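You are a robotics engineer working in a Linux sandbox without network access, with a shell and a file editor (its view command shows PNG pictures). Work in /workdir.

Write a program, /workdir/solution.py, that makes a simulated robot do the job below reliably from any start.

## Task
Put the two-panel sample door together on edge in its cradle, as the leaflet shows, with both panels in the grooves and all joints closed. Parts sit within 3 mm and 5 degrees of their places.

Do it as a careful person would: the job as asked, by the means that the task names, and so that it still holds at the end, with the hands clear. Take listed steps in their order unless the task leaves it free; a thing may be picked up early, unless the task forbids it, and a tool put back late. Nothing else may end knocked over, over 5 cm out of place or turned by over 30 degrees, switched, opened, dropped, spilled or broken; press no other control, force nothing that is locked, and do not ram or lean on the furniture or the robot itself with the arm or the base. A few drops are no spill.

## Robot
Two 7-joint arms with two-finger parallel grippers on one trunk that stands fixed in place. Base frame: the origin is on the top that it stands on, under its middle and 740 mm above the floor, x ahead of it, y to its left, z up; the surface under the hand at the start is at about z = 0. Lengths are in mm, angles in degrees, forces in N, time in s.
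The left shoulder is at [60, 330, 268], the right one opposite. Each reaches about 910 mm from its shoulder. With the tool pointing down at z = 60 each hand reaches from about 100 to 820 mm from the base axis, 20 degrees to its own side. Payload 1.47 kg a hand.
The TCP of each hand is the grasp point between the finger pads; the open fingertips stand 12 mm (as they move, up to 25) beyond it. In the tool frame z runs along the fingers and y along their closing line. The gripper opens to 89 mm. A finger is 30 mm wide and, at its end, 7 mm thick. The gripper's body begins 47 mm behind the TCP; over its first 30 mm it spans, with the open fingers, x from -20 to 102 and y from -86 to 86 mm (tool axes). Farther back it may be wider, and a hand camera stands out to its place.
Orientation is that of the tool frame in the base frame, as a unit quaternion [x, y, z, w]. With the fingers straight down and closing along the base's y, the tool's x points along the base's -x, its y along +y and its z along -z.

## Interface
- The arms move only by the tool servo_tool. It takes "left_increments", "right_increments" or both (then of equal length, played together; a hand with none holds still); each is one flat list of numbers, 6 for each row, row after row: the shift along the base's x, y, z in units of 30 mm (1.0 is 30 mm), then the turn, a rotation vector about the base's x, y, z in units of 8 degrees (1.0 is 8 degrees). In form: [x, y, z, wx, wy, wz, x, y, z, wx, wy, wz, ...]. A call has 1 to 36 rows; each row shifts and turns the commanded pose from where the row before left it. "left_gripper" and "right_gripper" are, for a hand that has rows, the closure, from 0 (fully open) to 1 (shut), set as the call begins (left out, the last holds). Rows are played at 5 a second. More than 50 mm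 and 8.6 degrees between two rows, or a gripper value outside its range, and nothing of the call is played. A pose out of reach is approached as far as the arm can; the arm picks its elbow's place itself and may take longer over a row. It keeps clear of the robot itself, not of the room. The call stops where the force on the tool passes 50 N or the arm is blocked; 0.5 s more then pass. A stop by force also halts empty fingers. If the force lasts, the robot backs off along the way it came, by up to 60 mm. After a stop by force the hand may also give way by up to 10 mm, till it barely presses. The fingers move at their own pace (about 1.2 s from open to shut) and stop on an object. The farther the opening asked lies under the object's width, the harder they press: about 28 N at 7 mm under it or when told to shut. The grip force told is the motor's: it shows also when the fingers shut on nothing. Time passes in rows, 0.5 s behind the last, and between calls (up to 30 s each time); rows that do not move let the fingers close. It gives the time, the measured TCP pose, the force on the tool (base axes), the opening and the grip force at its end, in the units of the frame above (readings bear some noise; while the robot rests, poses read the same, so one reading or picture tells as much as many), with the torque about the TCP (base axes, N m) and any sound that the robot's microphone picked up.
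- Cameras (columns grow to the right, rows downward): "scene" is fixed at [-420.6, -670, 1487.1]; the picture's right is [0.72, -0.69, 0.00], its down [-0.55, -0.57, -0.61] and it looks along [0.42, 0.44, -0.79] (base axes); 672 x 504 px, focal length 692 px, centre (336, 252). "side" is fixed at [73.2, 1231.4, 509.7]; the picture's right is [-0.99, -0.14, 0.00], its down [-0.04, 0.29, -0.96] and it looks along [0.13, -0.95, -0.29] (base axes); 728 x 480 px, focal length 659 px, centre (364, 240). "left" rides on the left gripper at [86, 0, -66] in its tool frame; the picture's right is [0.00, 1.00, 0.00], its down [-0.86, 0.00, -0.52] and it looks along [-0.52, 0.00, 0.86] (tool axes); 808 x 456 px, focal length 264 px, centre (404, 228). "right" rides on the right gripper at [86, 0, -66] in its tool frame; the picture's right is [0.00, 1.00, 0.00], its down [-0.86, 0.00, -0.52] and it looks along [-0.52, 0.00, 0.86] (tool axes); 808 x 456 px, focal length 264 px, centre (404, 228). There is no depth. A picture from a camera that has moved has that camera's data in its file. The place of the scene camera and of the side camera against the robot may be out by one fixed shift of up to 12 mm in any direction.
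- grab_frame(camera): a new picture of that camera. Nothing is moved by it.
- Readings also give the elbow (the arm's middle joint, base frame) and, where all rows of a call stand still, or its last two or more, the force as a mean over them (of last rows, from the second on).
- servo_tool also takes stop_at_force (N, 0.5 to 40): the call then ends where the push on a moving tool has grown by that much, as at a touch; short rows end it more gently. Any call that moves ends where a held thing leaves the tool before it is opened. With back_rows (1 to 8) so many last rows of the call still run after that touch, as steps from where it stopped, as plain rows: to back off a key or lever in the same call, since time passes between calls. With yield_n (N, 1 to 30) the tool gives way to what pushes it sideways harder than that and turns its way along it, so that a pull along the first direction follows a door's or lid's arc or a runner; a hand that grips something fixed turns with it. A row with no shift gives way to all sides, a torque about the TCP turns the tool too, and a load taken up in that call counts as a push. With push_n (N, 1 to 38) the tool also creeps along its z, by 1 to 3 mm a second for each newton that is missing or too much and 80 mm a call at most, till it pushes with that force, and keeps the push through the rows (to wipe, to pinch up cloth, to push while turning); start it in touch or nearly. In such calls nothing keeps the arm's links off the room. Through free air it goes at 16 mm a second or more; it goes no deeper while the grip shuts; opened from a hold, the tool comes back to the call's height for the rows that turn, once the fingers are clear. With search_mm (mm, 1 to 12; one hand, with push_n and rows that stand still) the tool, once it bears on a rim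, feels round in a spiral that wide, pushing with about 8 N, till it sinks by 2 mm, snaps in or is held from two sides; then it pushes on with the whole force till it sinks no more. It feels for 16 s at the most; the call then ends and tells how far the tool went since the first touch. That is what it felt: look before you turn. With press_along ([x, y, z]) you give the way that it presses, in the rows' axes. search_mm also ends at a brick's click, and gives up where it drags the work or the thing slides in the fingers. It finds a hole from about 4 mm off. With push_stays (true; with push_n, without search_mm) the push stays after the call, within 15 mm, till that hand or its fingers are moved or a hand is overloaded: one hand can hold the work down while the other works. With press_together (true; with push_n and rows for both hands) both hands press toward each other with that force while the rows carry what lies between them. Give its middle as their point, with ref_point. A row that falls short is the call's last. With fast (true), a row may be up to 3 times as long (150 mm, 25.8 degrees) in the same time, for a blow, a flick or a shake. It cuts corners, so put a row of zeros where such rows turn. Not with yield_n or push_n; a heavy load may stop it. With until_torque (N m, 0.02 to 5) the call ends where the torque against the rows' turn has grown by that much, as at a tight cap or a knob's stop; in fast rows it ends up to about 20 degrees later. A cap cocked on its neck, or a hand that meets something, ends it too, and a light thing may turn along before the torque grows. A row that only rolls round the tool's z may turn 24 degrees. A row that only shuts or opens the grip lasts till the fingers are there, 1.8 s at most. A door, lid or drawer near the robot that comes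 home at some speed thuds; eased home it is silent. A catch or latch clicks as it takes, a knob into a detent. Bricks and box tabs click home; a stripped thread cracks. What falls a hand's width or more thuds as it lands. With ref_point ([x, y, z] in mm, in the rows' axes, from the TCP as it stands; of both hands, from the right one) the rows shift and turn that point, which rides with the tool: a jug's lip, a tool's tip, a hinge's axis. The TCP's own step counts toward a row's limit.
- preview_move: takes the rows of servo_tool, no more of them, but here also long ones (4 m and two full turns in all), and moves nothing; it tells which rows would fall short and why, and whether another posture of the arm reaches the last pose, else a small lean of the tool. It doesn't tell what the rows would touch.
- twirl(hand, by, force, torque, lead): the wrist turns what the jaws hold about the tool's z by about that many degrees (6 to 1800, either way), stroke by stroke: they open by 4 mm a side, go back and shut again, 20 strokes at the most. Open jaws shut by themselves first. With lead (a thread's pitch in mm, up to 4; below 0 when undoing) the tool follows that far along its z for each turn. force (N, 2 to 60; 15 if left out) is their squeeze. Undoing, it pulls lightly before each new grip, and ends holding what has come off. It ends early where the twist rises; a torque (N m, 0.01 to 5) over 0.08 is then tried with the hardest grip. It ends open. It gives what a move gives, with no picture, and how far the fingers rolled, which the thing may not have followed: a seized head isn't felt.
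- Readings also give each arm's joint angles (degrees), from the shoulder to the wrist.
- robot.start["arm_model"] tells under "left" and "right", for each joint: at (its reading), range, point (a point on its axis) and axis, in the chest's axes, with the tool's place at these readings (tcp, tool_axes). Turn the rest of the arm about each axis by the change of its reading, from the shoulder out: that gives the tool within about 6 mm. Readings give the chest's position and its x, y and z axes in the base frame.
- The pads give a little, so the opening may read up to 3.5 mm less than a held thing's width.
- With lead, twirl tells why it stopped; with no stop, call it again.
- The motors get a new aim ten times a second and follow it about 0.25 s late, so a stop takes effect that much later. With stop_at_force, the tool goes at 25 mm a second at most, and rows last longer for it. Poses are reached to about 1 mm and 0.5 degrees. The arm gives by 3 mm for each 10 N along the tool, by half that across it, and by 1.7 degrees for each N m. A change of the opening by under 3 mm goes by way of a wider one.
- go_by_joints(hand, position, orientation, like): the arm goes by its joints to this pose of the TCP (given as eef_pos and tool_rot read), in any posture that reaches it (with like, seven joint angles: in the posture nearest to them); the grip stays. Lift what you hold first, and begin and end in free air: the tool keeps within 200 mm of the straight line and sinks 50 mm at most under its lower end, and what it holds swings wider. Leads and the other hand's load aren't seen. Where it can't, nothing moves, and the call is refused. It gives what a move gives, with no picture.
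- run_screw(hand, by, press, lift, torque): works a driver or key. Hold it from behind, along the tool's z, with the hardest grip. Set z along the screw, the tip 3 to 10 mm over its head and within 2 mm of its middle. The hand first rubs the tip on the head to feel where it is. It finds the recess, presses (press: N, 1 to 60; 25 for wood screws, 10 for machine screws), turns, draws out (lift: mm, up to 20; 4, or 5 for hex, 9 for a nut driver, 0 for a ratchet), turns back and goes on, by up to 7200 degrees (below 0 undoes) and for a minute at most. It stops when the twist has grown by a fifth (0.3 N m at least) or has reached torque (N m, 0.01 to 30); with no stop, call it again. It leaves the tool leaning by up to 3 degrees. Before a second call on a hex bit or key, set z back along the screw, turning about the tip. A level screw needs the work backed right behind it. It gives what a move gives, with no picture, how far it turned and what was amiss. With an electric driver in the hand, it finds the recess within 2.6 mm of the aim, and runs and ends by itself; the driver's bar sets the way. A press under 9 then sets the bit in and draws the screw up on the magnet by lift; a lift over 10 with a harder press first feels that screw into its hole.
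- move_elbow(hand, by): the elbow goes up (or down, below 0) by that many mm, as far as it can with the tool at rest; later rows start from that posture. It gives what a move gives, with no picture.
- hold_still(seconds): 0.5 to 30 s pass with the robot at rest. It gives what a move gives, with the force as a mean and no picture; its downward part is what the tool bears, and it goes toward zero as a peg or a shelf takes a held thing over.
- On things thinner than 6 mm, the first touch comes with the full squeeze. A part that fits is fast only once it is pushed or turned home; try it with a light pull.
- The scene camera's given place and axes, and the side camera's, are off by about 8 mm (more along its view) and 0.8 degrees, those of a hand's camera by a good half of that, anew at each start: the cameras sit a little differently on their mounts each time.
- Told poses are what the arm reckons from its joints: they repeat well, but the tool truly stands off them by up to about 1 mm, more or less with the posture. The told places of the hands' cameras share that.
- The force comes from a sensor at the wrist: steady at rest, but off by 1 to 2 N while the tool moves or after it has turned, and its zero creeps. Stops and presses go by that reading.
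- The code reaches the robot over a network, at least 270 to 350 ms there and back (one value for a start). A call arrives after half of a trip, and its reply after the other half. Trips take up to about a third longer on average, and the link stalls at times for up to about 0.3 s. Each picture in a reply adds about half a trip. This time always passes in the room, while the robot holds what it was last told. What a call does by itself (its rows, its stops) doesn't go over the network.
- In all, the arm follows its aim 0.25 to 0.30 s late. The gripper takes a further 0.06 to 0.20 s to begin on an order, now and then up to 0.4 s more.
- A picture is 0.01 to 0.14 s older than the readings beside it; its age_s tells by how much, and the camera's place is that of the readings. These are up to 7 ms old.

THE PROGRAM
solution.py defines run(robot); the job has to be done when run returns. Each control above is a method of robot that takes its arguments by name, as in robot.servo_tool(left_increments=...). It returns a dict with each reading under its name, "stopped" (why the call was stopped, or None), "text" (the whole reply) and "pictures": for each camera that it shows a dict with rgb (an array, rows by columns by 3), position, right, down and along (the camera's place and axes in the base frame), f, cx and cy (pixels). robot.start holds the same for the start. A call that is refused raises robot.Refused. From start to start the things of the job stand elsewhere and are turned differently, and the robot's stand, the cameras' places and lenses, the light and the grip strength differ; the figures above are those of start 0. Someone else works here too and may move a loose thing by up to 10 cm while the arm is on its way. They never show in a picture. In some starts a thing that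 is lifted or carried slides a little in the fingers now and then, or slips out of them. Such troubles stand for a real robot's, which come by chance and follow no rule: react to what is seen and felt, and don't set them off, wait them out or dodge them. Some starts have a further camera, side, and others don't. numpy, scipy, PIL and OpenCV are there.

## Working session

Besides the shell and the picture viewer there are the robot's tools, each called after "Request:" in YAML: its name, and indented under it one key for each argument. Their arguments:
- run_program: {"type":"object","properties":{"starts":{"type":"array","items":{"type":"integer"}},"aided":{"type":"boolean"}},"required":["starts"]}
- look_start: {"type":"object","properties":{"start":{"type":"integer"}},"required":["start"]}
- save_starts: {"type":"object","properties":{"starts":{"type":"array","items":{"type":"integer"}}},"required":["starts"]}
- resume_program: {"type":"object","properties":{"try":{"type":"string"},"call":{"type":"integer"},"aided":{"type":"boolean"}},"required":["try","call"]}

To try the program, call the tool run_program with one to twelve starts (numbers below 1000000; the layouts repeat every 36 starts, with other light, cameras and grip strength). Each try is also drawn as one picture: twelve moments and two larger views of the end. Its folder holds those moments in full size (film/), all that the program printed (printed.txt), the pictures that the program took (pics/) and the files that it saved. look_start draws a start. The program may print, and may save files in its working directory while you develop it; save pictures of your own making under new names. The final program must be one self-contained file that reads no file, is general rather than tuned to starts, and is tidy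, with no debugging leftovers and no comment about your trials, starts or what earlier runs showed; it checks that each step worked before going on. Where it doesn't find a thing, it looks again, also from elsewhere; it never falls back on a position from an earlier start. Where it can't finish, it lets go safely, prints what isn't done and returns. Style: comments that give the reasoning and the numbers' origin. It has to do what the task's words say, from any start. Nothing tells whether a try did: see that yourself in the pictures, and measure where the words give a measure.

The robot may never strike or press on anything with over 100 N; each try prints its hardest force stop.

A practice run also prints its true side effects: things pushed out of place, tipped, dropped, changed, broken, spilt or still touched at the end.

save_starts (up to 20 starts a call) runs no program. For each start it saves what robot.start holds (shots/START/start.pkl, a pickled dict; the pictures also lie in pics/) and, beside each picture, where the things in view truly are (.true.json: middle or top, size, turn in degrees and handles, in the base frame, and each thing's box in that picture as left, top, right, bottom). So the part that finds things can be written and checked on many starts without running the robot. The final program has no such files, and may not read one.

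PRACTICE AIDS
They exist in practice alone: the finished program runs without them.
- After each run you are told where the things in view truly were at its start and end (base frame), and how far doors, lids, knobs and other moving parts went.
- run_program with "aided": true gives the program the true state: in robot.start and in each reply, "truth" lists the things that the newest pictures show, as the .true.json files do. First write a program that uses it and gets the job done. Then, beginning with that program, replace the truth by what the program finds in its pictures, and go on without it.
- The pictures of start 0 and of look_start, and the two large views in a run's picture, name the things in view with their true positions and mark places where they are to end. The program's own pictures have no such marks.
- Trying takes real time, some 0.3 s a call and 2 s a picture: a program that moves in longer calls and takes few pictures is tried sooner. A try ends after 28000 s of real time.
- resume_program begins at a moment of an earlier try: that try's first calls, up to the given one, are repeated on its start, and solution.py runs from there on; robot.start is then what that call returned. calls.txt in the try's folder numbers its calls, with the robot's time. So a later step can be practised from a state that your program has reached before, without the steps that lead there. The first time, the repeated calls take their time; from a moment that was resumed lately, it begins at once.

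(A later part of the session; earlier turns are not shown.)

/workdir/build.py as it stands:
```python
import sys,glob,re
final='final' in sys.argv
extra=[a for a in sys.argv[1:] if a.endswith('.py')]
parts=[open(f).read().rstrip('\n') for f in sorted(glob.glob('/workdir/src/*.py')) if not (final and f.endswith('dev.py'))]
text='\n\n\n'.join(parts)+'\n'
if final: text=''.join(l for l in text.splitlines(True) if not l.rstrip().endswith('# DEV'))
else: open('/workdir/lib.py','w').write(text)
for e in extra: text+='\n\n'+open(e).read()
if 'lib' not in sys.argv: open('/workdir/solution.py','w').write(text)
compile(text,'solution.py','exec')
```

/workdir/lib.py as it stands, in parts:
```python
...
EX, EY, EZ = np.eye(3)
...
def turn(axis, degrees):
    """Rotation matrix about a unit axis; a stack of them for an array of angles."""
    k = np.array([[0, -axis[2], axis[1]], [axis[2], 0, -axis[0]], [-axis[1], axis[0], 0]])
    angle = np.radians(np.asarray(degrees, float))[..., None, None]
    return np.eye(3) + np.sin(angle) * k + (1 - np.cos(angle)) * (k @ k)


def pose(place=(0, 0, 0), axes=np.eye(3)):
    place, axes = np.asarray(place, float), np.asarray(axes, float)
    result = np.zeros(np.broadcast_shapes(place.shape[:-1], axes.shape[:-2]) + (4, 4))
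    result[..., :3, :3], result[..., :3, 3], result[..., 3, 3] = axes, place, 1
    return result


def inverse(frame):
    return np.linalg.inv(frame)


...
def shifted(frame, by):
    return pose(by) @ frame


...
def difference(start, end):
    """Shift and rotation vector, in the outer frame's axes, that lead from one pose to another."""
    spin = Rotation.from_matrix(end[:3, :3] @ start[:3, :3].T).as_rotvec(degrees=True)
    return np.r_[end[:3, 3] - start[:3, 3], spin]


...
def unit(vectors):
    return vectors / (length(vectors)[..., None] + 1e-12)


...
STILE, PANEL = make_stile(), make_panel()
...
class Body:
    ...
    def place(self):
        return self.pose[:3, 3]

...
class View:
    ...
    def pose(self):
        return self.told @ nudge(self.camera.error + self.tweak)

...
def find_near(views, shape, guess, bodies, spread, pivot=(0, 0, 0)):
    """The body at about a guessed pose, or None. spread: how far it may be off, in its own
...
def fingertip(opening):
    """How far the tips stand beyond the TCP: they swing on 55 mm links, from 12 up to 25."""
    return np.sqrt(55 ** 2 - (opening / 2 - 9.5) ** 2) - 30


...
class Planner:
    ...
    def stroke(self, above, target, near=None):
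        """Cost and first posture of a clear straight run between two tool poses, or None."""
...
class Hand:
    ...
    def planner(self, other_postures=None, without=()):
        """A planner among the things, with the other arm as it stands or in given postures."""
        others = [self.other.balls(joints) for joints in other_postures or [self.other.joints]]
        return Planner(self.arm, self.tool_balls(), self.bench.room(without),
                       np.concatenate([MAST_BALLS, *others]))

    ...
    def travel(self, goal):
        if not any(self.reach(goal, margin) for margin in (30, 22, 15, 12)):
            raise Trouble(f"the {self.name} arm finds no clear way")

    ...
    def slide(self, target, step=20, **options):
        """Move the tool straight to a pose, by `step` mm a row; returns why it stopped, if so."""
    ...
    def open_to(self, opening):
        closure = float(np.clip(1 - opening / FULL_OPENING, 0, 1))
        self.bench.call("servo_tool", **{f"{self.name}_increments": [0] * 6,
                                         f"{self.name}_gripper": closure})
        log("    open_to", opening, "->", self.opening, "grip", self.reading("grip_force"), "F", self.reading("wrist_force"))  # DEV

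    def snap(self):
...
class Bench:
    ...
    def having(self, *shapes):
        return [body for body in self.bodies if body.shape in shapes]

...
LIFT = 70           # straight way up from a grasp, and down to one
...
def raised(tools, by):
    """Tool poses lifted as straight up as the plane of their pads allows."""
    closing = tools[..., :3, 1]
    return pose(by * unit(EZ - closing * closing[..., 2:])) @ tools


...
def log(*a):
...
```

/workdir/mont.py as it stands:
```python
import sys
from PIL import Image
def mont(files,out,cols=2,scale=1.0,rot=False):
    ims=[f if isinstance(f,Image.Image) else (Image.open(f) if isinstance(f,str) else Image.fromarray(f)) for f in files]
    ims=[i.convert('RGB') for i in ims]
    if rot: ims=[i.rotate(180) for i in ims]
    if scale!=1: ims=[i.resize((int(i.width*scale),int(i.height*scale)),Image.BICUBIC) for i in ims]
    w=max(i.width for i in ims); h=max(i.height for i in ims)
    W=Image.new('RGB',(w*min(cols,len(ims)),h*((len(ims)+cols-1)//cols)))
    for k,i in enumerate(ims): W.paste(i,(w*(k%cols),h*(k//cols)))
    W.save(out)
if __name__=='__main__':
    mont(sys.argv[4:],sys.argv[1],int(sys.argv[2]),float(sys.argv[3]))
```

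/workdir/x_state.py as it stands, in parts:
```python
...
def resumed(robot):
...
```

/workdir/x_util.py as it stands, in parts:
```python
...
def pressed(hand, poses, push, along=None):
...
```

```bash
cd /workdir && cat x_util.py; echo ------; cat keep/x_raise_ok.py; echo ------; cat x_inject.py; echo -----; cat mock.py; echo -----; cat drops.py; echo -----; cat t11.py; echo ----; cat ed.py lg.sh tr.sh mkresume.py
```

```text
def truly(hand):
    hand.bench.call("hold_still", seconds=0.5)
    r = hand.bench.robot.grab_frame(camera=hand.name)
    t = r["truth"]; t = t["things"] if isinstance(t, dict) and "things" in t else t
    log("   TRUE", [(x["centre"], x.get("turn")) for x in t if "panel" in x["name"] and x["centre"][1] < 0])

def pressed(hand, poses, push, along=None):
    rows, at = [], poses[0]
    for p in poses[1:]:
        rows += (difference(at, p) / ROW_UNITS).tolist(); at = p
    extra = {} if along is None else {"press_along": list(map(float, along))}
    stop = hand.bench.call("servo_tool", **{f"{hand.name}_increments": rows}, push_n=push, **extra)
    log("  pressed", difference(at, hand.tool), hand.reading("wrist_force"), stop, [l for l in hand.bench.state["text"].splitlines() if not l.startswith(("left", "right", "chest", "t:"))])
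    hand.aim = hand.tool

------
def run(robot):
    job = resumed(robot); bench = job.bench
    hand = bench.hands[1]
    d, L = EY, 116
    c = np.array([15, -44.4, fingertip(89)])
    near = np.array([354 - 15, -160, 0.])
    def at(p, lam, yaw, spin):
        return pose(p, turn(np.cross(d, EZ), lam) @ np.c_[np.cross(d, -EZ), d, -EZ] @ turn(EZ, yaw) @ turn(EY, spin)) @ pose(-c)
    tip = lambda: carry(hand.tool, c[None])[0]
    hand.slide(at(near - 10 * d + 30 * EZ, 5, 8, 0), 8)
    hand.slide(at(near - 10 * d + 2 * EZ, 5, 8, 0), 4, stop_at_force=3)
    hand.slide(at(near + 30 * d + 2 * EZ, 5, 8, 0), 2, stop_at_force=4)
    for _ in range(2):
        hand.slide(shifted(hand.aim, -3 * d + 12 * EX), 2)
        hand.slide(shifted(hand.aim, 10 * d), 2, stop_at_force=6)
    pressed(hand, [hand.aim] * 8, 7, d)
    log("tip", tip())
    foot = tip() + L * d
    out = lambda t: EZ * np.sin(np.radians(t)) - d * np.cos(np.radians(t))
    steps = [(0, 5, 8, 0), (14, 5, 8, 25), (25, 10, -3, 25)]
    for a, b in zip(steps, steps[1:]):
        pressed(hand, [at(foot + L * out(t), *r) for t, *r in np.linspace(a, b, 15)], 7, -out((a[0] + b[0]) / 2))
        log("tip", tip(), length(tip() - foot))
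        truly(hand)
    hand.slide(at(foot + (L - 2) * out(32), 33, 0, 25), 3, stop_at_force=15)
    hand.slide(at(foot + (L - 25) * out(45), 45, 0, 0), 3, stop_at_force=15)
    truly(hand)
    # close about the resting pad
    for w in (70, 50, 30, 12):
        was = hand.opening
        step = hand.aim[:3, :3] @ (0, (w - was) / 2, fingertip(was) - fingertip(w))
        bench.call("servo_tool", right_increments=(np.r_[step, 0, 0, 0] / 2 / ROW_UNITS).tolist() * 2, right_gripper=1 - w / 89)
        hand.aim = shifted(hand.aim, step)
    hand.open_to(0)
    hand.slide(raised(hand.aim, 40), 5, stop_at_force=15)
    truly(hand)
------
# practice only: let a carried panel go, to rehearse the recovery
DROPS = {"left": 2, "done": []}
_leg = Hand.leg
def leg(self, start, end):
    if self.held and self.held.shape is PANEL and DROPS["left"] and not getattr(self.held, "again", False) and self.held.fresh:
        DROPS["left"] -= 1
        rng = np.random.default_rng(int(abs(self.camera.error[0]) * 1e6) + DROPS["left"])
        f = rng.uniform(0, 0.85)
        for k in (0.5, 1):
            _leg(self, self.joints, start + k * f * (end - start))
        ahead = self.arm.tool(start + (f + 0.15) * (end - start))
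        six = difference(self.aim, ahead); six /= max(1, length(six[:3]) / 80, length(six[3:]) / 24)
        self.bench.call("servo_tool", **{f"{self.name}_increments": (six / 4 / ROW_UNITS).tolist() * 4, f"{self.name}_gripper": 0.88})
        self.aim = self.tool
        log("INJECTED", f, (self.tool @ self.grip)[:3, 3])
        self.bench.call("hold_still", seconds=0.5)
        self.open_to(0)
        self.check_hold()
        return False
    return _leg(self, start, end)
Hand.leg = leg
Body.fresh = False
_survey = Bench.survey
def survey(self):
    _survey(self)
    for p in self.having(PANEL): p.fresh = True
Bench.survey = survey
-----
"""kinematic stand-in for the robot, with vision stubbed: python3 mock.py [-v] [drop=N] starts..."""
from data import *
import lib, traceback
from t5 import setup
from multiprocessing import Pool
class Fake:
    class Refused(Exception): pass
    def __init__(s,n,drop):
        job=setup(n); b=job.bench; s.true=b.bodies; s.extent,s.fences=b.extent,b.fences
        s.base=b.state; s.arm={h.name:h.arm for h in b.hands}; s.mount={h.name:h.camera.mount for h in b.hands}
        s.q={h.name:h.joints for h in b.hands}; s.open=dict(left=89,right=89); s.held=dict(left=None,right=None)
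        s.t=0; s.calls=0; s.pics=0; s.picks=0; s.drop=drop; s.rng=np.random.default_rng(n); s.notes=[]
        s.seats=[(x.shape,b.cradle.pose@x.pose) for x in SEATS]
        s.start=s.reply()
    def tool(s,h): return s.arm[h].tool(s.q[h])
    def reply(s,stop=None):
        r=dict(s.base,stopped=stop,t=s.t,text=''); s.calls+=1; s.t+=0.9
        for h in s.q:
            T=s.tool(h); r.update({h+'_eef_pos':T[:3,3],h+'_tool_rot':Rotation.from_matrix(T[:3,:3]).as_quat(),h+'_joint angles':s.q[h],h+'_opening':s.open[h],h+'_grip_force':28*(s.held[h] is not None or s.open[h]<1)})
        return r
    def move(s,h,q):
        s.q[h]=q
        if s.held[h]: s.held[h][0].pose=s.tool(h)@s.held[h][1]
        hs=[x[0] for x in s.held.values() if x]
        g=Room([(b.pose,*x) for b in s.true if b not in hs for x in b.shape.boxes]).gap(np.r_[moved(s.tool(h),hand_balls(s.open[h])),s.arm[h].balls(q)[1]])
        if g<-1.5: s.notes.append('hit%d'%s.calls)
        return g
    def go_by_joints(s,hand,like,position,orientation):
        q0=s.q[hand]
        for k,q in enumerate(np.linspace(q0,like,8)):
            s.move(hand,q)
            if k==3 and s.held[hand] and s.picks in s.drop:
                b=s.held[hand][0]; s.held[hand]=None; s.open[hand]=max(0,s.open[hand]-12)
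                room=Room([(o.pose,*x) for o in s.true if o is not b for x in o.shape.boxes])
                for k in range(999):
                    p=pose(np.r_[s.rng.normal(b.place[:2],30+k/3),b.shape.high[0]],turn(EZ,s.rng.uniform(0,360))@turn(EY,90))
                    if room.gap(moved(p,part_balls(b.shape)),table=-99)>0 and p[0,3]>170: break
                b.pose=p; return s.reply('the held thing left the tool')
        s.t+=2; return s.reply()
    def hold_still(s,seconds): return s.reply()
    def grab_frame(s,camera):
        T=s.tool(camera)@s.mount[camera]; s.pics+=1
        return dict(pictures={camera:dict(s.base['pictures'][camera],position=T[:3,3],right=T[:3,0],down=T[:3,1],along=T[:3,2])})
    def servo_tool(s,stop_at_force=None,**k):
        for h in s.q:
            if h+'_increments' not in k: continue
            rows=np.reshape(k[h+'_increments'],(-1,6))*ROW_UNITS; T=s.tool(h); s.t+=len(rows)/5
            assert len(rows)<=36 and length(rows[:,:3]).max()<=50 and length(rows[:,3:]).max()<=8.6
            if h+'_gripper' in k:
                w=89*(1-k[h+'_gripper']); s.held[h]=None
                for b in [b for b in s.true if b.shape not in FIXTURES]:
                    rel=inverse(T)@b.pose; pad=carry(inverse(rel),PAD+(0,0,fingertip(w)))
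                    width=2*np.abs(rel[1,:3])@b.shape.boxes[0][1] if np.abs(rel[1,:3]).max()<.97 else 2*b.shape.boxes[0][1][np.abs(rel[1,:3]).argmax()]
                    if b.shape.holds(pad,4).any() and w<width<s.open[h]+1:
                        s.held[h]=(b,squared(rel)); w=width; s.picks+=1
                s.open[h]=w
            for row in rows:
                for _ in range(3):
                    T=pose(T[:3,3]+row[:3]/3,nudge(row/3)[:3,:3]@T[:3,:3])
                    if not row.any(): continue
                    q=s.q[h]
                    for _ in range(2): q=q+np.linalg.pinv(s.arm[h].jacobian(q))@difference(s.arm[h].tool(q),T)
                    if s.arm[h].slack(q)<0: s.notes.append('limit%d'%s.calls)
                    g=s.move(h,q)
                    if stop_at_force and row[2]<0:
                        b=s.held[h] and s.held[h][0]
                        if g<-0.3 or b and (b.points()[:,2].min()<0.3 or any(sh is b.shape and length((p[:3,3]-b.place)[:2])<3 and -3<b.place[2]-p[2,3]<0.3 for sh,p in s.seats) or sunk(b,s.true,1)):
                            return s.reply("touch; the commanded pose now lies on the row's line")
        return s.reply()
def stub(R):
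    def same(a,b): return a is b or (a in RAILS and b in RAILS)
    def near(shape,where,tol):
        c=[(apart(where,t.pose@w),t.pose@w,t) for t in R.true if same(t.shape,shape) for w in (RAIL if shape in RAILS else shape).twins]
        c=[x for x in c if x[0][0]<tol and x[0][1]<tol]
        return min(c,key=lambda x:sum(x[0]))[1:] if c else None
    def mk(shape,p): b=Body(shape,p.copy()); b.share=1; return b
    lib.calibrate=lambda v:None; lib.lines_in_space=lambda v:np.zeros((0,2,3))
    def find(views,lines,shape,bodies,most=1):
        return [mk(shape,t.pose) for t in R.true if same(t.shape,shape) and not any(same(b.shape,shape) and length(b.place-t.place)<8 for b in bodies)][:most]
    def find_near(views,shape,guess,*a,**k):
        n=near(shape,guess,15); return mk(shape,n[0]) if n and views else None
    def fit(views,spreads,*a,**k):
        for b in spreads:
            n=near(b.shape,b.pose,5)
            if n and views: b.pose=n[0].copy()
        return {b:np.zeros(6) for b in spreads}
    def groove_signs(views,b,bodies):
        t=near(b.shape,b.pose,5)[1]
        return np.array([1.,1]) if t.shape is TWIN_RAIL else np.array([-1.,1])*np.sign(t.pose[:3,1]@b.pose[:3,1])
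    lib.find,lib.find_near,lib.fit,lib.groove_signs=find,find_near,fit,groove_signs
    lib.support=lambda views,b,bodies:((100 if near(b.shape,b.pose,2) else 10)*len(views),100*len(views))
    def fence_in(b): b.extent,b.fences=R.extent,R.fences
    lib.Bench.fence_in=fence_in
def one(n):
    drop=[int(x) for a in sys.argv if a.startswith('drop=') for x in a[5:].split(',')]
    R=Fake(n,drop); stub(R); L=[]; t=time.time()
    def log(*a): L.append('c%d '%R.calls+' '.join(' '.join(str(round(x,2) if isinstance(x,float) else x) for x in a).split()))
    lib.log=log; lib.print=log
    try: lib.run(R); end=''
    except Exception: end=traceback.format_exc()[-700:]
    open(f'meas/mock{n}.txt','w').write('\n'.join(L))
    ok=sum(any(b.shape is sh and misfit(b,p)[0]<2 and misfit(b,p)[1]<3 for b in R.true) for sh,p in R.seats)
    tr=[l.split('TROUBLE ')[1][:40] for l in L if 'TROUBLE' in l]
    return f"{n}: {ok}/7 t{R.t:.0f} pics{R.pics} picks{R.picks} cpu{time.time()-t:.0f} nopath{sum('NO PATH' in l for l in L)} nowatch{sum('watcher []' in l for l in L)} {list(dict.fromkeys(R.notes))[:5] or ''} {tr or ''} {end}"
if __name__=='__main__':
    with Pool(2,maxtasksperchild=1) as p:
        for r in p.imap(one,[int(a) for a in sys.argv[1:] if a.isdigit()] or range(36)): print(r,flush=True)
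-----
from data import *
# (run, start, true centres of the panels at the end, which drop)
CASES=[('016',67,(466,-425,49),-1),('026',11,(344,-504,3),1),('026',11,(383,-326,29),1),('026',12,(398,288,32),0),('026',32,(466,7,29),-1),('026',33,(357,51,84),-1),
('026',35,(373,-450,3),1),('026',0,(382,-381,17),0),('026',0,(423,-45,58),1),('026',4,(340,-399,88),0),('026',4,(451,-386,20),1),('026',8,(352,-312,29),1),
('026',17,(377,-186,8),1),('026',17,(474,-244,81),1),('026',20,(386,-181,3),0),('026',26,(420,-502,46),1),('026',28,(315,112,92),0)]
def case(k):
    run,s,c,which=CASES[k]
    L=open(f'runs/{run}_start{s}/log.txt').read().splitlines()
    ps=[int(l.split()[1][1:]) for l,m in zip(L,L[1:]) if 'has slipped' in l for _ in [0] if any('FORGET panel' in x for x in L[L.index(l):L.index(l)+4])]
    p=ps[which]+1
    job,V=bench_at(run,s,p)
    return job,V[p:p+5],V[p+5:p+29],np.array(c,float)
if __name__=='__main__':
    ims=[]
    for k in range(len(CASES)):
        job,V,more,c=case(k)
        v=max(V,key=lambda v:-v.eye[0]-1000*(not v.sight(c)[1]))
        ims.append(crop(v,[],c,half=85,z=1))
    mont(ims,'v/a.png',6,1.3)
-----
from drops import *
from multiprocessing import Pool
def truepose(k,V,bodies,c):
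    f=f'meas/drop{k}.pkl'
    if os.path.exists(f): return pickle.load(open(f,'rb'))
    P=pose(c,Rotation.random(12000,0).as_matrix())
    P=P[(P[:,2,:3]@PANEL.corners.T).min(1)+c[2]>-8]
    P=np.r_[P,pose(c,turn(EZ,np.arange(0,180,2))@turn(EY,90))]
    P=distinct(PANEL,P[np.argsort(-likeness(V,PANEL,P))],10,6); best=[]
    for p in P:
        rng=np.random.default_rng(0); pool=p[None]
        for sc in (1,.4,.15):
            pool=np.r_[pool,pool[np.arange(300)%len(pool)]@nudge(rng.normal(size=(300,6))*(1,1,1,4,4,4)*sc)]
            pool=pool[np.argsort(-likeness(V,PANEL,pool))][:5]
        b=Body(PANEL,pool[0]); fit(V,{b:LOOSE},bodies,2); s,e=support(V,b,bodies); best.append((s-.3*e,b.pose))
    p=max(best,key=first)[1]; pickle.dump(p,open(f,'wb')); return p
def one(k):
    job,V,more,c=case(k); b=job.bench; bodies=b.bodies
    T=Body(PANEL,truepose(k,V+more[:12],bodies,c)); s,e=support(V,T,bodies)
    t=time.time(); lines=b.lines(V)
    on=PANEL.holds(carry(inverse(T.pose),lines.reshape(-1,3)),4).reshape(-1,2).all(1)
    core=grid(*np.linspace(PANEL.low,PANEL.high,5)[[1,3]].T)
    F=find(V,lines,PANEL,bodies)
    return f"{k} {CASES[k][1]} off{length(T.place-c):.0f} tilt{np.degrees(np.arccos(abs(T.pose[2,0]))):.0f} share{s/(e+1):.2f}/{e} like{likeness(V,PANEL,T.pose[None])[0]:.2f} lines{np.flatnonzero(on)[:4]}/{len(lines)} col{coloured_like(V,PANEL,carry(T.pose,core)):.2f} sunk{[NAMES[o.shape] for o in bodies if sunk(T,[o],2.5)]} afl{afloat(T,bodies)*1} found{[(int(length(x.place-c)),round(float(x.share),2)) for x in F]} {time.time()-t:.0f}s"
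if __name__=='__main__':
    with Pool(2) as p:
        for r in p.imap(one,[int(a) for a in sys.argv[1:]] or range(len(CASES))): print(r,flush=True)
----
def sub(f,a,b,n=1):
    f='/workdir/src/'+f if not f.startswith('/') else f
    s=open(f).read(); assert s.count(a)>=1,(f,a); open(f,'w').write(s.replace(a,b,n))
def span(f,a,b,new):
    """replace from the start of a up to the start of b (None: the end)"""
    f='/workdir/src/'+f
    s=open(f).read(); i=s.index(a); j=len(s) if b is None else s.index(b,i+1); open(f,'w').write(s[:i]+new+s[j:])
#!/bin/sh
# lg.sh run start [pattern to drop]
grep -v -E "\] (leg|slide|open_to|text|calibrated|surveyed|REFUSED${3:+|$3})" runs/$1_start$2/log.txt | sed -e 's/array//g; s/np.float64//g; s/ u[0-9]*\]/]/' | cut -c1-${W:-170}
#!/bin/sh
# troubles of each start of a run
for d in runs/$1_start*; do t=$(grep -hE 'TROUBLE|FORGET|in the way|grooves in hand|no look' $d/log.txt | cut -d' ' -f1,5- | sed 's/TROUBLE //;s/\.[0-9]*//g' | cut -c2-46 | head -${N:-8} | tr '\n' ';'); [ -n "$t" ] && echo "${d##*start}: $t"; done
echo -n "misses: "; grep -h "] inserted" runs/$1_start*/log.txt | sed 's/.*inserted//;s/\[//;s/\]//' | awk '$3>1.3||$3<-1.3{printf "%s ",$3}'; echo
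"""python3 mkresume.py RUN START PIC -> x_state.py with resumed(robot) -> Job"""
from data import *
import base64
run,s,i=sys.argv[1],sys.argv[2],int(sys.argv[3])
job,V=bench_at(run,s,i); b=job.bench
st={k:v for k,v in b.robot.start.items() if k!='truth'}
data=dict(start=st,cams={h.name:(h.camera.error,h.camera.table_warmth) for h in b.hands},
  bodies=[(NAMES[x.shape],x.pose) for x in b.bodies],extent=b.extent,fences=b.fences)
def plain(x):
    if isinstance(x,dict): return {k:plain(v) for k,v in x.items()}
    if isinstance(x,(list,tuple)): return [plain(v) for v in x]
    if isinstance(x,(np.ndarray,np.generic)): return x.tolist()
    return x
open('x_state.py','w').write('STATE = '+repr(plain(data))+'''
def resumed(robot):
    now = robot.start
    spy = Spy.__new__(Spy)
    spy.robot, spy.start, spy.Refused, spy.count = robot, STATE["start"], robot.Refused, 0
    record("start", spy.start, spy.start["pictures"])
    job = Job(spy); bench = job.bench; bench.state = now
    shapes = {v: k for k, v in NAMES.items()}
    for hand in bench.hands:
        hand.aim = hand.tool
        hand.camera.error, hand.camera.table_warmth = map(np.array, STATE["cams"][hand.name])
    bench.bodies = [Body(shapes[n], np.array(p)) for n, p in STATE["bodies"]]
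    for b in bench.having(END_RAIL, TWIN_RAIL):
        b.grooves = np.array([2.0 if b.shape is TWIN_RAIL else -2, 2])
    bench.cradle, bench.extent, bench.surveyed = bench.bodies[0], np.array(STATE["extent"]), True
    bench.fences = [tuple(map(np.array, f)) for f in STATE["fences"]]
    log("surveyed", [h.camera.error for h in bench.hands])
    return job
''')
for n,p in data['bodies']:
    if n=='panel': print(p.round(2))
```

```bash
cd /workdir; ls runs | grep -E "^02[0-5]|^01[89]"; ls keep; for r in runs/019* runs/021* runs/022*; do echo == $r; ls $r | tr '\n' ' '; grep -E "pressed|TRUE|open_to" $r/log.txt | cut -c1-190 | head -24; done
```

```text
018_start10
019_start10
020_start10
021_start10
022_start10
023_start10
024_start10
025_start10
final_017.py
found
src_014
src_015
src_015pre
src_016
src_017
x_raise_ok.py
== runs/019_start10
calls.txt film film.png log.txt pics printed.txt record.pkl solution.py [c10 p1 t305 u3] open_to 52 -> 52.10 grip 0.0 F [ 0.6 0.9 -1. ]
[c18 p2 t320 u3] open_to 28 -> 27.90 grip 0.7 F [-0.6 -0.3 0.2]
== runs/021_start10
calls.txt film film.png log.txt pics printed.txt record.pkl solution.py [c5 p0 t326 u0] TRUE [([352.0, -78.0, 3.0], None)]
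[c7 p0 t330 u0] pressed [ 0.4 -0.4 -1.67 -0.26 -0. 0.11] [-1.9 -0.5 3.7] None
[c8 p0 t332 u0] pressed [ 0.3 2.7 -0.1 -0.23 0.01 -0.23] [ 0.7 -4.6 3.4] None
[c9 p0 t335 u0] pressed [-0.41 -0.82 -1.09 -0.26 0. -0.11] [-0.1 -3.4 0.5] None
[c11 p1 t336 u0] TRUE [([351.0, -77.0, 17.0], None)]
[c12 p1 t340 u0] pressed [-0.31 -0.81 -0.37 -0.26 0. -0.11] [ 0.8 -3.7 1.4] None
[c14 p2 t341 u0] TRUE [([351.0, -71.0, 31.0], None)]
[c15 p2 t344 u0] pressed [-0.11 -0.74 0.31 -0.26 0. -0.11] [-1.3 -3.4 3. ] None
[c17 p3 t346 u0] TRUE [([352.0, -62.0, 43.0], None)]
[c20 p4 t350 u0] TRUE [([352.0, -83.0, 3.0], None)]
[c23 p5 t354 u0] TRUE [([352.0, -83.0, 3.0], None)]
[c26 p6 t358 u0] TRUE [([352.0, -83.0, 3.0], None)]
== runs/022_start10
calls.txt film film.png log.txt pics printed.txt record.pkl solution.py [c5 p0 t326 u0] TRUE [([352.0, -78.0, 3.0], None)]
[c7 p0 t330 u0] pressed [ 0.5 -0.1 -1.37 -0.03 0. 0. ] [-0.5 0.5 1.4] None
[c8 p0 t332 u0] pressed [-0.2 2.4 -0.3 -0.23 0. -0.11] [-0.1 -4. 1.7] None
[c9 p0 t335 u0] pressed [-0.01 -1.12 -1.17 -0.14 0. -0.11] [-0.8 -3.9 0.8] None
[c10 p0 t338 u0] pressed [ 0.19 -0.97 -0.36 -0.26 0. -0.11] [-0.7 -4.3 2.7] None
[c11 p0 t341 u0] pressed [ 0.39 -0.19 0.88 -0.14 0. -0.11] [-1. -2.4 2.3] None
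[c13 p1 t342 u0] TRUE [([352.0, -54.0, 49.0], None)]
[c14 p1 t345 u0] pressed [ 0.19 -0.01 0.57 -0.14 0. 0. ] [-1.1 -2.1 3.1] None
[c16 p2 t346 u0] TRUE [([352.0, -45.0, 54.0], None)]
[c17 p2 t348 u0] pressed [ 0.39 -17.91 -5.74 -0.14 0. 0. ] [-1.1 -2.1 3.2] None
[c19 p3 t349 u0] TRUE [([352.0, -45.0, 54.0], None)]
```

```bash
cd /workdir && cat data.py; cat t2.py; cat t5.py | head -40; cat x_lay.py
```

```text
import os; os.environ['OFFLINE']='1'; os.environ.setdefault('OMP_NUM_THREADS','1'); os.environ.setdefault('OPENBLAS_NUM_THREADS','1')
import glob,json,pickle,time,sys
from PIL import Image
from lib import *
from mont import mont
cv2.setNumThreads(1)
def records(d):
    out=[]
    with open(d+'/record.pkl','rb') as f:
        while True:
            try: out.append(pickle.load(f))
            except EOFError: return out
def survey_dir(s): return sorted(glob.glob(f'/workdir/runs/00[6-9]_start{s}'))[0]
def load(d):
    R=records(d); st=R[0][1]
    cams={h:Camera(R[0][2][h],pose(st[h+'_eef_pos'],Rotation.from_quat(st[h+'_tool_rot']).as_matrix())) for h in ('left','right')}
    files=[f for f in sorted(glob.glob(d+'/pics/*.png'),key=lambda f:int(f.split('/')[-1].split('_')[0])) if '/000_' not in f and ('left' in f or 'right' in f)]
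    views=[]
    for r,f in zip([r for r in R if r[0]=='view'],files):
        p=dict(r[2]); p['rgb']=np.array(Image.open(f).convert('RGB'))
        v=View(cams[r[1]],p,r[3]); v.state=r[4]; v.file=f; v.hand=r[1]; views.append(v)
    return cams,views,R
def truth(s):
    th={}
    for f in sorted(glob.glob(f'/workdir/shots/{s%36}/pics/*.true.json')):
        for t in json.load(open(f))['things']: th[(t['name'],tuple(t['centre']))]=t
    return list(th.values())
def true_cradle(s):
    p=max([t['centre'] for t in truth(s) if 'primed' in t['name']])
    return np.array([round((p[0]-65)/25)*25,round((p[1]+320)/10)*10,0.])
def draw(v,bodies,z=1,lines=(),mask=False):
    im=cv2.resize(v.rgb,None,fx=z,fy=z,interpolation=cv2.INTER_CUBIC)
    if mask: im[cv2.resize(np.uint8(v.clear_to==FAR),None,fx=z,fy=z)==0,1]=160
    for b in bodies:
        for u in v.project(b.points()[v.visible(b,bodies)]):
            cv2.circle(im,tuple(int(round(x)) for x in (u+.5)*z-.5),0 if z<2 else 1,(255,0,0),-1)
    for l in lines:
        u=((v.project(l)+.5)*z-.5).clip(-1e4,1e4).round().astype(int)
        cv2.line(im,tuple(u[0].tolist()),tuple(u[1].tolist()),(255,0,255),1)
    return im
import re
SH={v:k for k,v in NAMES.items()}
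def reload(run,s):
    """views of a full run, with the cameras as surveyed, the bodies as then known, and the truth"""
    d=f'/workdir/runs/{run}_start{s}'; cams,views,R=load(d)
    line=[l for l in open(d+'/log.txt') if 'surveyed' in l][0]
    for h,m in zip(('left','right'),re.findall(r'array\(\[(.*?)\]\)',line)):
        cams[h].error=np.array(eval(m)); cams[h].table_warmth=np.median([np.percentile(v.warmth,15) for v in views[:12] if v.hand==h])
    T={r[1]:r[2] for r in R if r[0]=='truth'}
    for i,(v,r) in enumerate(zip(views,[r for r in R if r[0]=='view'])):
        v.bodies=[Body(SH[n],p) for n,p in r[5]]; v.truth=T.get(i)
    return cams,views
def crop(v,bodies,at,half=50,z=4):
    im=draw(v,bodies,z); u=((v.project(np.array(at,float))+.5)*z).astype(int); h=half*z
    return np.pad(im,((h,h),(h,h),(0,0)))[u[1]:u[1]+2*h,u[0]:u[0]+2*h]
def bench_at(run,s,i):
    """a Job as it stood at picture i of a run"""
    cams,V=reload(run,s); R=records(f'/workdir/runs/{run}_start{s}')
    class Rb: Refused=Exception; start=dict(R[0][1],pictures=R[0][2])
    job=Job(Rb); b=job.bench
    for h in b.hands: h.camera=cams[h.name]
    b.bodies=V[i].bodies; b.cradle=b.bodies[0]; b.overview=V[:12]; b.fence_in(); b.state=V[i].state
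    return job,V
from data import *
import lib
from multiprocessing import Pool
class R: Refused=Exception
def one(s):
    lib.log=lambda *a:None; t0=time.time()
    cams,views,_=load(survey_dir(s)); r=R(); r.start=pickle.load(open(f'shots/{s}/start.pkl','rb')); b=Bench(r)
    for h in b.hands: h.camera=cams[h.name]; h.slide=lambda *a:None
    b.look_over=lambda j:[] if j else views[:12]; b.look_round=lambda *a:[]
    b.survey(); B=b.bodies; T=truth(s); o='%2d c%s'%(s,(B[0].place-true_cradle(s))[:2].round(1))
    for sh,n,nm in ((LEAFLET,1,'leaflet'),(STILE,2,'stile'),(BLOCK,1,''),(RACK,1,''),(PANEL,2,'primed'),(RAIL,3,'rail')):
        f=b.having(sh)
        ref=np.array([t['centre'] for t in T if nm in t['name']]) if nm else true_cradle(s)[None]+((30,-320,0) if sh is RACK else (49,300,0))
        o+='|'+('' if len(f)==n else ' MISSING'+NAMES[sh])
        o+=' '.join('%d(%d)'%(length(ref-(carry(x.pose,np.array([[97,0,133.]]))[0] if sh is LEAFLET else x.place)).min(),x.share*10) for x in f)
    pickle.dump(([(NAMES[x.shape],x.pose) for x in B],{h:c.error for h,c in cams.items()}),open(f'meas/found{s}.pkl','wb'))
    return o+' %ds'%(time.time()-t0)
S=[int(a) for a in sys.argv[1:]] or range(36)
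with Pool(2) as p:
    for r in p.imap(one,S): print(r,flush=True)
from data import *
import lib
from multiprocessing import Pool
SH={v:k for k,v in NAMES.items()}
class R:
    Refused=Exception
def setup(s):
    r=R(); r.start=pickle.load(open(f'shots/{s}/start.pkl','rb')); job=Job(r); b=job.bench
    cams,views,_=load(survey_dir(s)); F,E=pickle.load(open(f'meas/found{s}.pkl','rb')); T=truth(s)
    for h in cams: cams[h].error=E[h]; cams[h].table_warmth=np.median([np.percentile(v.warmth,15) for v in views if v.hand==h])
    b.bodies=[Body(SH[n],p) for n,p in F if n!='panel']; b.cradle=b.bodies[0]; b.cradle.pose=pose(b.cradle.place)
    b.bodies+=[Body(PANEL,pose(t['centre'])) for t in T if 'primed' in t['name']]
    for p in b.having(RAIL): p.shape=TWIN_RAIL if 'twin' in min(T,key=lambda t:length(t['centre']-p.place))['name'] else END_RAIL
    b.overview=views; b.fence_in()
    return job
def one(s):
    job=setup(s); b=job.bench; t0=time.time()
    o='%2d'%s
    for seat in SEATS:
        c=[p for p in job.loose() if p.shape is seat.shape]
        if not c: continue
        p=min(c,key=lambda p:-(p.shape is STILE)*p.pose[2,2]*seat.pose[2,2])
        u=job.uppermost(p); o+=' |'
        try:
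            if u is not p:
                pl=job.plan_aside(u,None); u.pose=pl.goal; o+=' clear'
            pl=job.plan_seating(p,seat)
            if not pl:
                pl=job.plan_aside(p,seat); p.pose=pl.goal; o+=' VIA%.1f%s'%(pl.cost,'' if is_square(pl.grasp.pose) else 'skew')
                if not is_square(pl.grasp.pose): p.pose=pose(p.place*(1,1,0)+9.5*EZ,Rotation.align_vectors(EZ*np.sign(p.pose[2,0]),p.pose[:3,0])[0].as_matrix()@p.pose[:3,:3])
                pl=job.plan_seating(p,seat)
            o+=' %s%.1f %d/%d@%d'%(pl.hand.name[0],pl.cost,np.degrees(np.arccos(-(p.pose@pl.grasp.pose)[2,2])),np.degrees(np.arccos(-(pl.goal@pl.grasp.pose)[2,2]))+.5,pl.grasp.pose[1 if p.shape in (STILE,PANEL) else 2,3])
        except Trouble as e: o+=' FAIL%s'%p.place.round()
        p.pose=job.goal(seat)
    return o+' %ds'%(time.time()-t0)
if __name__=='__main__':
  with Pool(2) as p:
    for r in p.imap(one,[int(a) for a in sys.argv[1:]] or range(36)): print(r,flush=True)
def run(robot):
    robot = Spy(robot)
    job = Job(robot); bench = job.bench
    bench.survey()
    part = bench.having(PANEL)[0]
    bench.inspect(part)
    low, high = bench.extent
    spots = grid(np.arange(300, 560, 20), np.arange(-200, 201, 20), [0])
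    room = bench.room([part])
    gaps = room.gap(np.c_[spots + 10 * EZ, np.zeros(len(spots))][:, None], 300, -FAR)
    log("best spot", spots[gaps.argmax()], gaps.max())
    usable = with_room(room, part.pose, grasps_of(PANEL))[0]
    for yaw in (0, 180, 90, 270, 45, 135):
        rest = turn(EZ, yaw) @ turn(EY, 55)
        where = pose(spots[gaps.argmax()] - (PANEL.corners @ rest[2]).min() * EZ, rest)
        plan = plan_transfer(bench, part, usable, where, LIFT)
        if plan:
            break
    job.pick(part, plan)
    hand = plan.hand
    hand.travel(plan.place.joints)
    hand.slide(plan.goal @ inverse(hand.grip), 4, stop_at_force=4)
    hand.held = None
    hand.open_to(30)
    hand.slide(hand.aim @ pose((0, 0, -70)), 5)
    hand.slide(shifted(hand.aim, 80 * EZ))
    part.pose = plan.goal
    bench.forget(part)
    bench.search()
    for h in bench.hands:
        h.park()
    bench.hands[0].snap()
    bench.call("hold_still", seconds=0.5)
    log("end")
```

```bash
cd /workdir && awk '/^def run\(robot\)/{n++} n>=2' runs/020_start10/solution.py; cut -c1-200 runs/020_start10/log.txt | tail -22; python3 build.py final; python3 -c "
import solution; print('ok')"; grep -n "log(\|record(\|watch(\|NAMES" solution.py
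```

```text
def run(robot):
    job = resumed(robot); bench = job.bench
    part = [p for p in bench.having(PANEL) if p.place[2] < 20][0]
    hand = bench.hands[1]
    rack = bench.having(RACK)[0]
    y = unit(part.pose[:3, 2] * (1, 1, 0))
    start = pose(part.place * (1, 1, 0) + (6 + fingertip(60)) * EZ, np.c_[np.cross(y, -EZ), y, -EZ])
    end = pose((rack.place[0], rack.place[1] - 70 - 72 - 10, start[2, 3]), np.c_[np.cross(EY, -EZ), EY, -EZ])
    s = hand.planner(without=[part]).stroke(raised(start, LIFT), start)
    hand.open_to(60)
    hand.travel(s[1])
    hand.slide(shifted(start, -4 * EZ), 4, stop_at_force=3)
    mid = pose(start[:3, 3], end[:3, :3])
    pressed(hand, [between(start, mid, k / 18) for k in range(19)] + [between(mid, end, k / 8) for k in range(1, 9)], 4)
    hand.slide(raised(hand.aim, 50))
    truly(hand)
    log("wanted", end[:3, 3])
    hand.open_to(89)
    bench.call("hold_still", seconds=0.5)
[c0 p-1 t0 u0] surveyed [array([ 5.47, -0.97, -2.72, 0.12, -0.41, 0.28]), array([ 1.48, -0.2 , 2.59, 0.21, 0.15, -0.12])]
[c1 p-1 t289 u0] open_to 60 -> 60.10 grip 0.2 F [ 0. 1. -0.5]
[c2 p-1 t291 u1] leg right [ 393. -474. 374.] [ -6. -21. -15. 112. -3. 89. 47.] off 1 open 60.10
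[c3 p-1 t294 u1] leg right [ 418. -126. 301.] [ 61. -11. -29. 115. -5. 79. 92.] off 4 open 60.10
[c4 p-1 t296 u1] leg right [336. -92. 112.] [103. 13. -68. 129. 19. 68. 96.] off 4 open 60.10
[c5 p-1 t298 u1] leg right [344. -95. 128.] [ 145. 37. -107. 144. 43. 56. 100.] off 2 open 60.10
[c6 p-1 t299 u1] leg right [ 314. -131. 97.] [ 148. 43. -108. 153. 51. 56. 93.] off 0 open 60.10
[c7 p-1 t304 u1] text {} t: 304.1 left_eef_pos: [137.4, 618.7, 437.0] left_tool_rot: [0.792, 0.61, 0.0, 0.001] left_wrist_force: [-0.4, 0.1, 0.6] left_torque: [-0.02, -0.04, -0.01] left_opening: 88.7 
[c7 p-1 t304 u1] slide right [ 0. -0. -74. -0. -0. -0.] left [ 0.4 -0.2 -3.9 -0.2 0. -0.2] F [0.2 0.3 0. ] open 60.10 stopped in row 19 (right hand): the force on the tool changed by as much as was as
[c8 p-1 t310 u1] pressed [-0.24 0.02 -0.04 -0.11 0.11 -0.11] [-0.6 -2.4 4.7] None t: 310.1 left_eef_pos: [137.4, 618.7, 437.0] left_tool_rot: [0.792, 0.61, 0.0, 0.002] left_wrist_force: [-0.2, 0.2, 0.
[c9 p-1 t311 u1] slide right [ 0. 0.1 50. 0. 0. 0. ] left [ 0.4 0.4 0.5 -0.1 0.1 -0.1] F [ 0.6 -0.8 0.1] open 60.10
[c11 p0 t312 u1] TRUE [([354.0, -102.0, 3.0], None)]
[c11 p0 t312 u1] wanted [ 354.64 -102.02 27.04]
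[c12 p0 t314 u1] open_to 89 -> 88.70 grip 0.1 F [ 0.8 -0.9 0.7]
ok
816:            signs[i] += lanes.mean() * min(1, breadth / 4 - 1) * np.log(uneven.clip(0.1, 1) / 0.26)
```

Request:
run_program:
  starts: [100]

```text
start 100: the program ran to its end; ended at 958 s after 457 calls; force stops 0; side effects: none; picture: runs/027_start100/film.png
truly, at the start (base frame, mm): grooved door stile middle [17.0, 606.0, 23.0], turned -83.0 degrees; grooved door stile middle [172.0, 201.0, 23.0], turned -99.0 degrees; door end rail middle [221.0, 747.0, 32.0], turned 105.0 degrees; twin-grooved door rail middle [198.0, 831.0, 10.0], turned -54.0 degrees; door end rail middle [137.0, 694.0, 14.0], turned -167.0 degrees; small primed panel middle [270.0, 100.0, 78.0], turned -90.0 degrees; small primed panel middle [340.0, 100.0, 78.0], turned -90.0 degrees; leaflet middle [531.0, 223.0, 133.0], turned -87.0 degrees
truly, at the end (base frame, mm): grooved door stile middle [275.0, 420.0, 35.0], turned -90.0 degrees; grooved door stile middle [276.0, 420.0, 210.0], turned 90.0 degrees; door end rail middle [276.0, 567.0, 122.0], turned -90.0 degrees; twin-grooved door rail middle [275.0, 420.0, 122.0], turned -90.0 degrees; door end rail middle [276.0, 272.0, 122.0], turned 90.0 degrees; small primed panel middle [275.0, 494.0, 121.0], turned 90.0 degrees; small primed panel middle [276.0, 346.0, 121.0], turned -90.0 degrees
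The door is together.
```

```bash
cd /workdir && tail -3 runs/018_start10/log.txt | cut -c1-100; python3 - <<'E'
import re
s=open('x_state.py').read()
import numpy as np
S=eval(s.split('\n')[0][8:])
for n,p in S['bodies']: print(n,np.array(p)[:3,3].round(),np.array(p)[:3,2].round(2))
E
cat > x.py <<'E'
def seen(hand, part, guess):
    v = [hand.snap()]
    others = [b for b in hand.bench.bodies if b is not part]
    s = find_near(v, PANEL, guess, others, np.array((0.1, 8, 8, 25, 0.1, 0.1)))
    log("SEEN", s and (difference(guess, s.pose), s.share))
    return s.pose if s else guess

def run(robot):
    job = resumed(robot); bench = job.bench
    part = [p for p in bench.having(PANEL) if p.place[2] < 20][0]
    hand = bench.hands[1]
    y = unit(part.pose[:3, 2] * (1, 1, 0))
    start = pose(part.place * (1, 1, 0) + (6 + fingertip(89)) * EZ, np.c_[np.cross(y, -EZ), y, -EZ])
    s = hand.planner(without=[part]).stroke(raised(start, LIFT), start)
    hand.open_to(89)
    hand.travel(s[1])
    grip = inverse(start) @ part.pose
    for radius, angle, push in ((8, 20, 8), (8, -20, 4), (4, 20, 8), (0, -20, 8)):
        start = part.pose @ inverse(grip)
        hand.slide(shifted(start, 20 * EZ), 10)
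        hand.slide(shifted(start, -4 * EZ), 4, stop_at_force=3)
        poses = [start] * 3 + [pose(start[:3, 3] + radius * (turn(EZ, 45 * k) @ EY - EY) * (1, -1, 1), turn(EZ, angle * k / 32) @ start[:3, :3]) for k in range(33)]
        pressed(hand, poses, push)
        guess = poses[-1] @ grip
        hand.slide(raised(hand.aim, 80))
        part.pose = seen(hand, part, guess)
E
python3 build.py x_state.py x_util.py x.py
```

```text
[c122 p31 t282 u66] leg right [ 478. -421. 402.] [-9. -6. -4. 94. 2. 94. 10.] off 1 open 30.10
[c123 p31 t284 u66] leg right [ 137. -619. 437.] [-75. -30. 0. 110. 0. 100. 0.] off 3 open 30.10
[c126 p32 t287 u66] end
cradle [325. 370.  -0.] [0. 0. 1.]
leaflet [461.  17.   0.] [-0. -0.  1.]
block [375. 669.  -0.] [ 0. -0.  1.]
rack [355.  50.  -0.] [-0.  0.  1.]
panel [320.  50.  79.] [-0.04  0.    1.  ]
stile [259. 621.  22.] [0. 0. 1.]
stile [201. 161.  23.] [-0.  0. -1.]
rail [193. 494.   9.] [-0.04 -1.   -0.  ]
rail [422. 661.  35.] [-0.3  -0.95 -0.  ]
rail [ 60. 508.   9.] [ 0.8  0.6 -0. ]
panel [ 314. -131.    4.] [-1.    0.06 -0.  ]
```

Request:
resume_program:
  try: "018_start10"
  call: 126
  aided: true

```text
start 10: the program ran to its end; ended at 364 s after 30 calls; force stops 0; side effects: none; picture: runs/028_start10/film.png
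truly, at the start (base frame, mm): grooved door stile middle [259.0, 621.0, 23.0], turned -90.0 degrees; grooved door stile middle [201.0, 161.0, 23.0], turned -107.0 degrees; door end rail middle [422.0, 661.0, 36.0], turned -17.0 degrees; twin-grooved door rail middle [193.0, 494.0, 10.0], turned -2.0 degrees; door end rail middle [60.0, 508.0, 10.0], turned -53.0 degrees; small primed panel middle [320.0, 50.0, 78.0], turned -90.0 degrees; small primed panel middle [390.0, 50.0, 78.0], turned -90.0 degrees; leaflet middle [557.0, 30.0, 133.0], turned -83.0 degrees
truly, at the end (base frame, mm): grooved door stile middle [259.0, 621.0, 23.0], turned -90.0 degrees; grooved door stile middle [201.0, 161.0, 23.0], turned -107.0 degrees; door end rail middle [422.0, 661.0, 36.0], turned -17.0 degrees; twin-grooved door rail middle [193.0, 494.0, 10.0], turned -2.0 degrees; door end rail middle [60.0, 508.0, 10.0], turned -53.0 degrees; small primed panel middle [326.0, 50.0, 78.0], turned -90.0 degrees; small primed panel middle [316.0, -125.0, 3.0], turned 90.0 degrees; drilled jig plate middle [324.0, -375.0, 16.0], turned -90.0 degrees; leaflet middle [557.0, 30.0, 133.0], turned -83.0 degrees; thick washer middle [240.0, -395.0, 24.0], turned -90.0 degrees
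```

```bash
cd /workdir && grep -E "pressed|SEEN" runs/028_start10/log.txt | cut -c1-130
```

```text
[c9 p-1 t313 u1] pressed [ 1.28 1.49 -0.73 0.21 -0.3 -0.17] [2.1 1.3 6.4] None []
[c12 p0 t316 u1] SEEN (array([ 3.83, 1.55, -0.29, -0.21, -0.11, -4.81]), np.float64(0.8977580482268609))
[c15 p0 t328 u1] pressed [-0.73 -0.71 -0.03 0.15 -0.06 0.03] [0.3 1. 4.3] None []
[c18 p1 t331 u1] SEEN (array([-0.51, 1.82, -0.27, -0.04, 0.08, -2.87]), np.float64(0.8840587001830449))
[c21 p1 t345 u1] pressed [ 1.06 0.86 -0.16 0.21 -0.06 0.01] [1.8 1.1 7.2] None []
[c24 p2 t348 u1] SEEN (array([-1.79, 3.07, 0.07, 0.04, 0.02, -9.06]), np.float64(0.8801855914420653))
[c27 p2 t360 u1] pressed [-1.97 -0.9 -0.13 -0.15 0.61 0.62] [-1. -0.1 6.5] None []
[c30 p3 t363 u2] SEEN (array([-0.35, -0.2 , -0.03, 0.03, -0.02, 19.98]), np.float64(0.8691614913983146))
```

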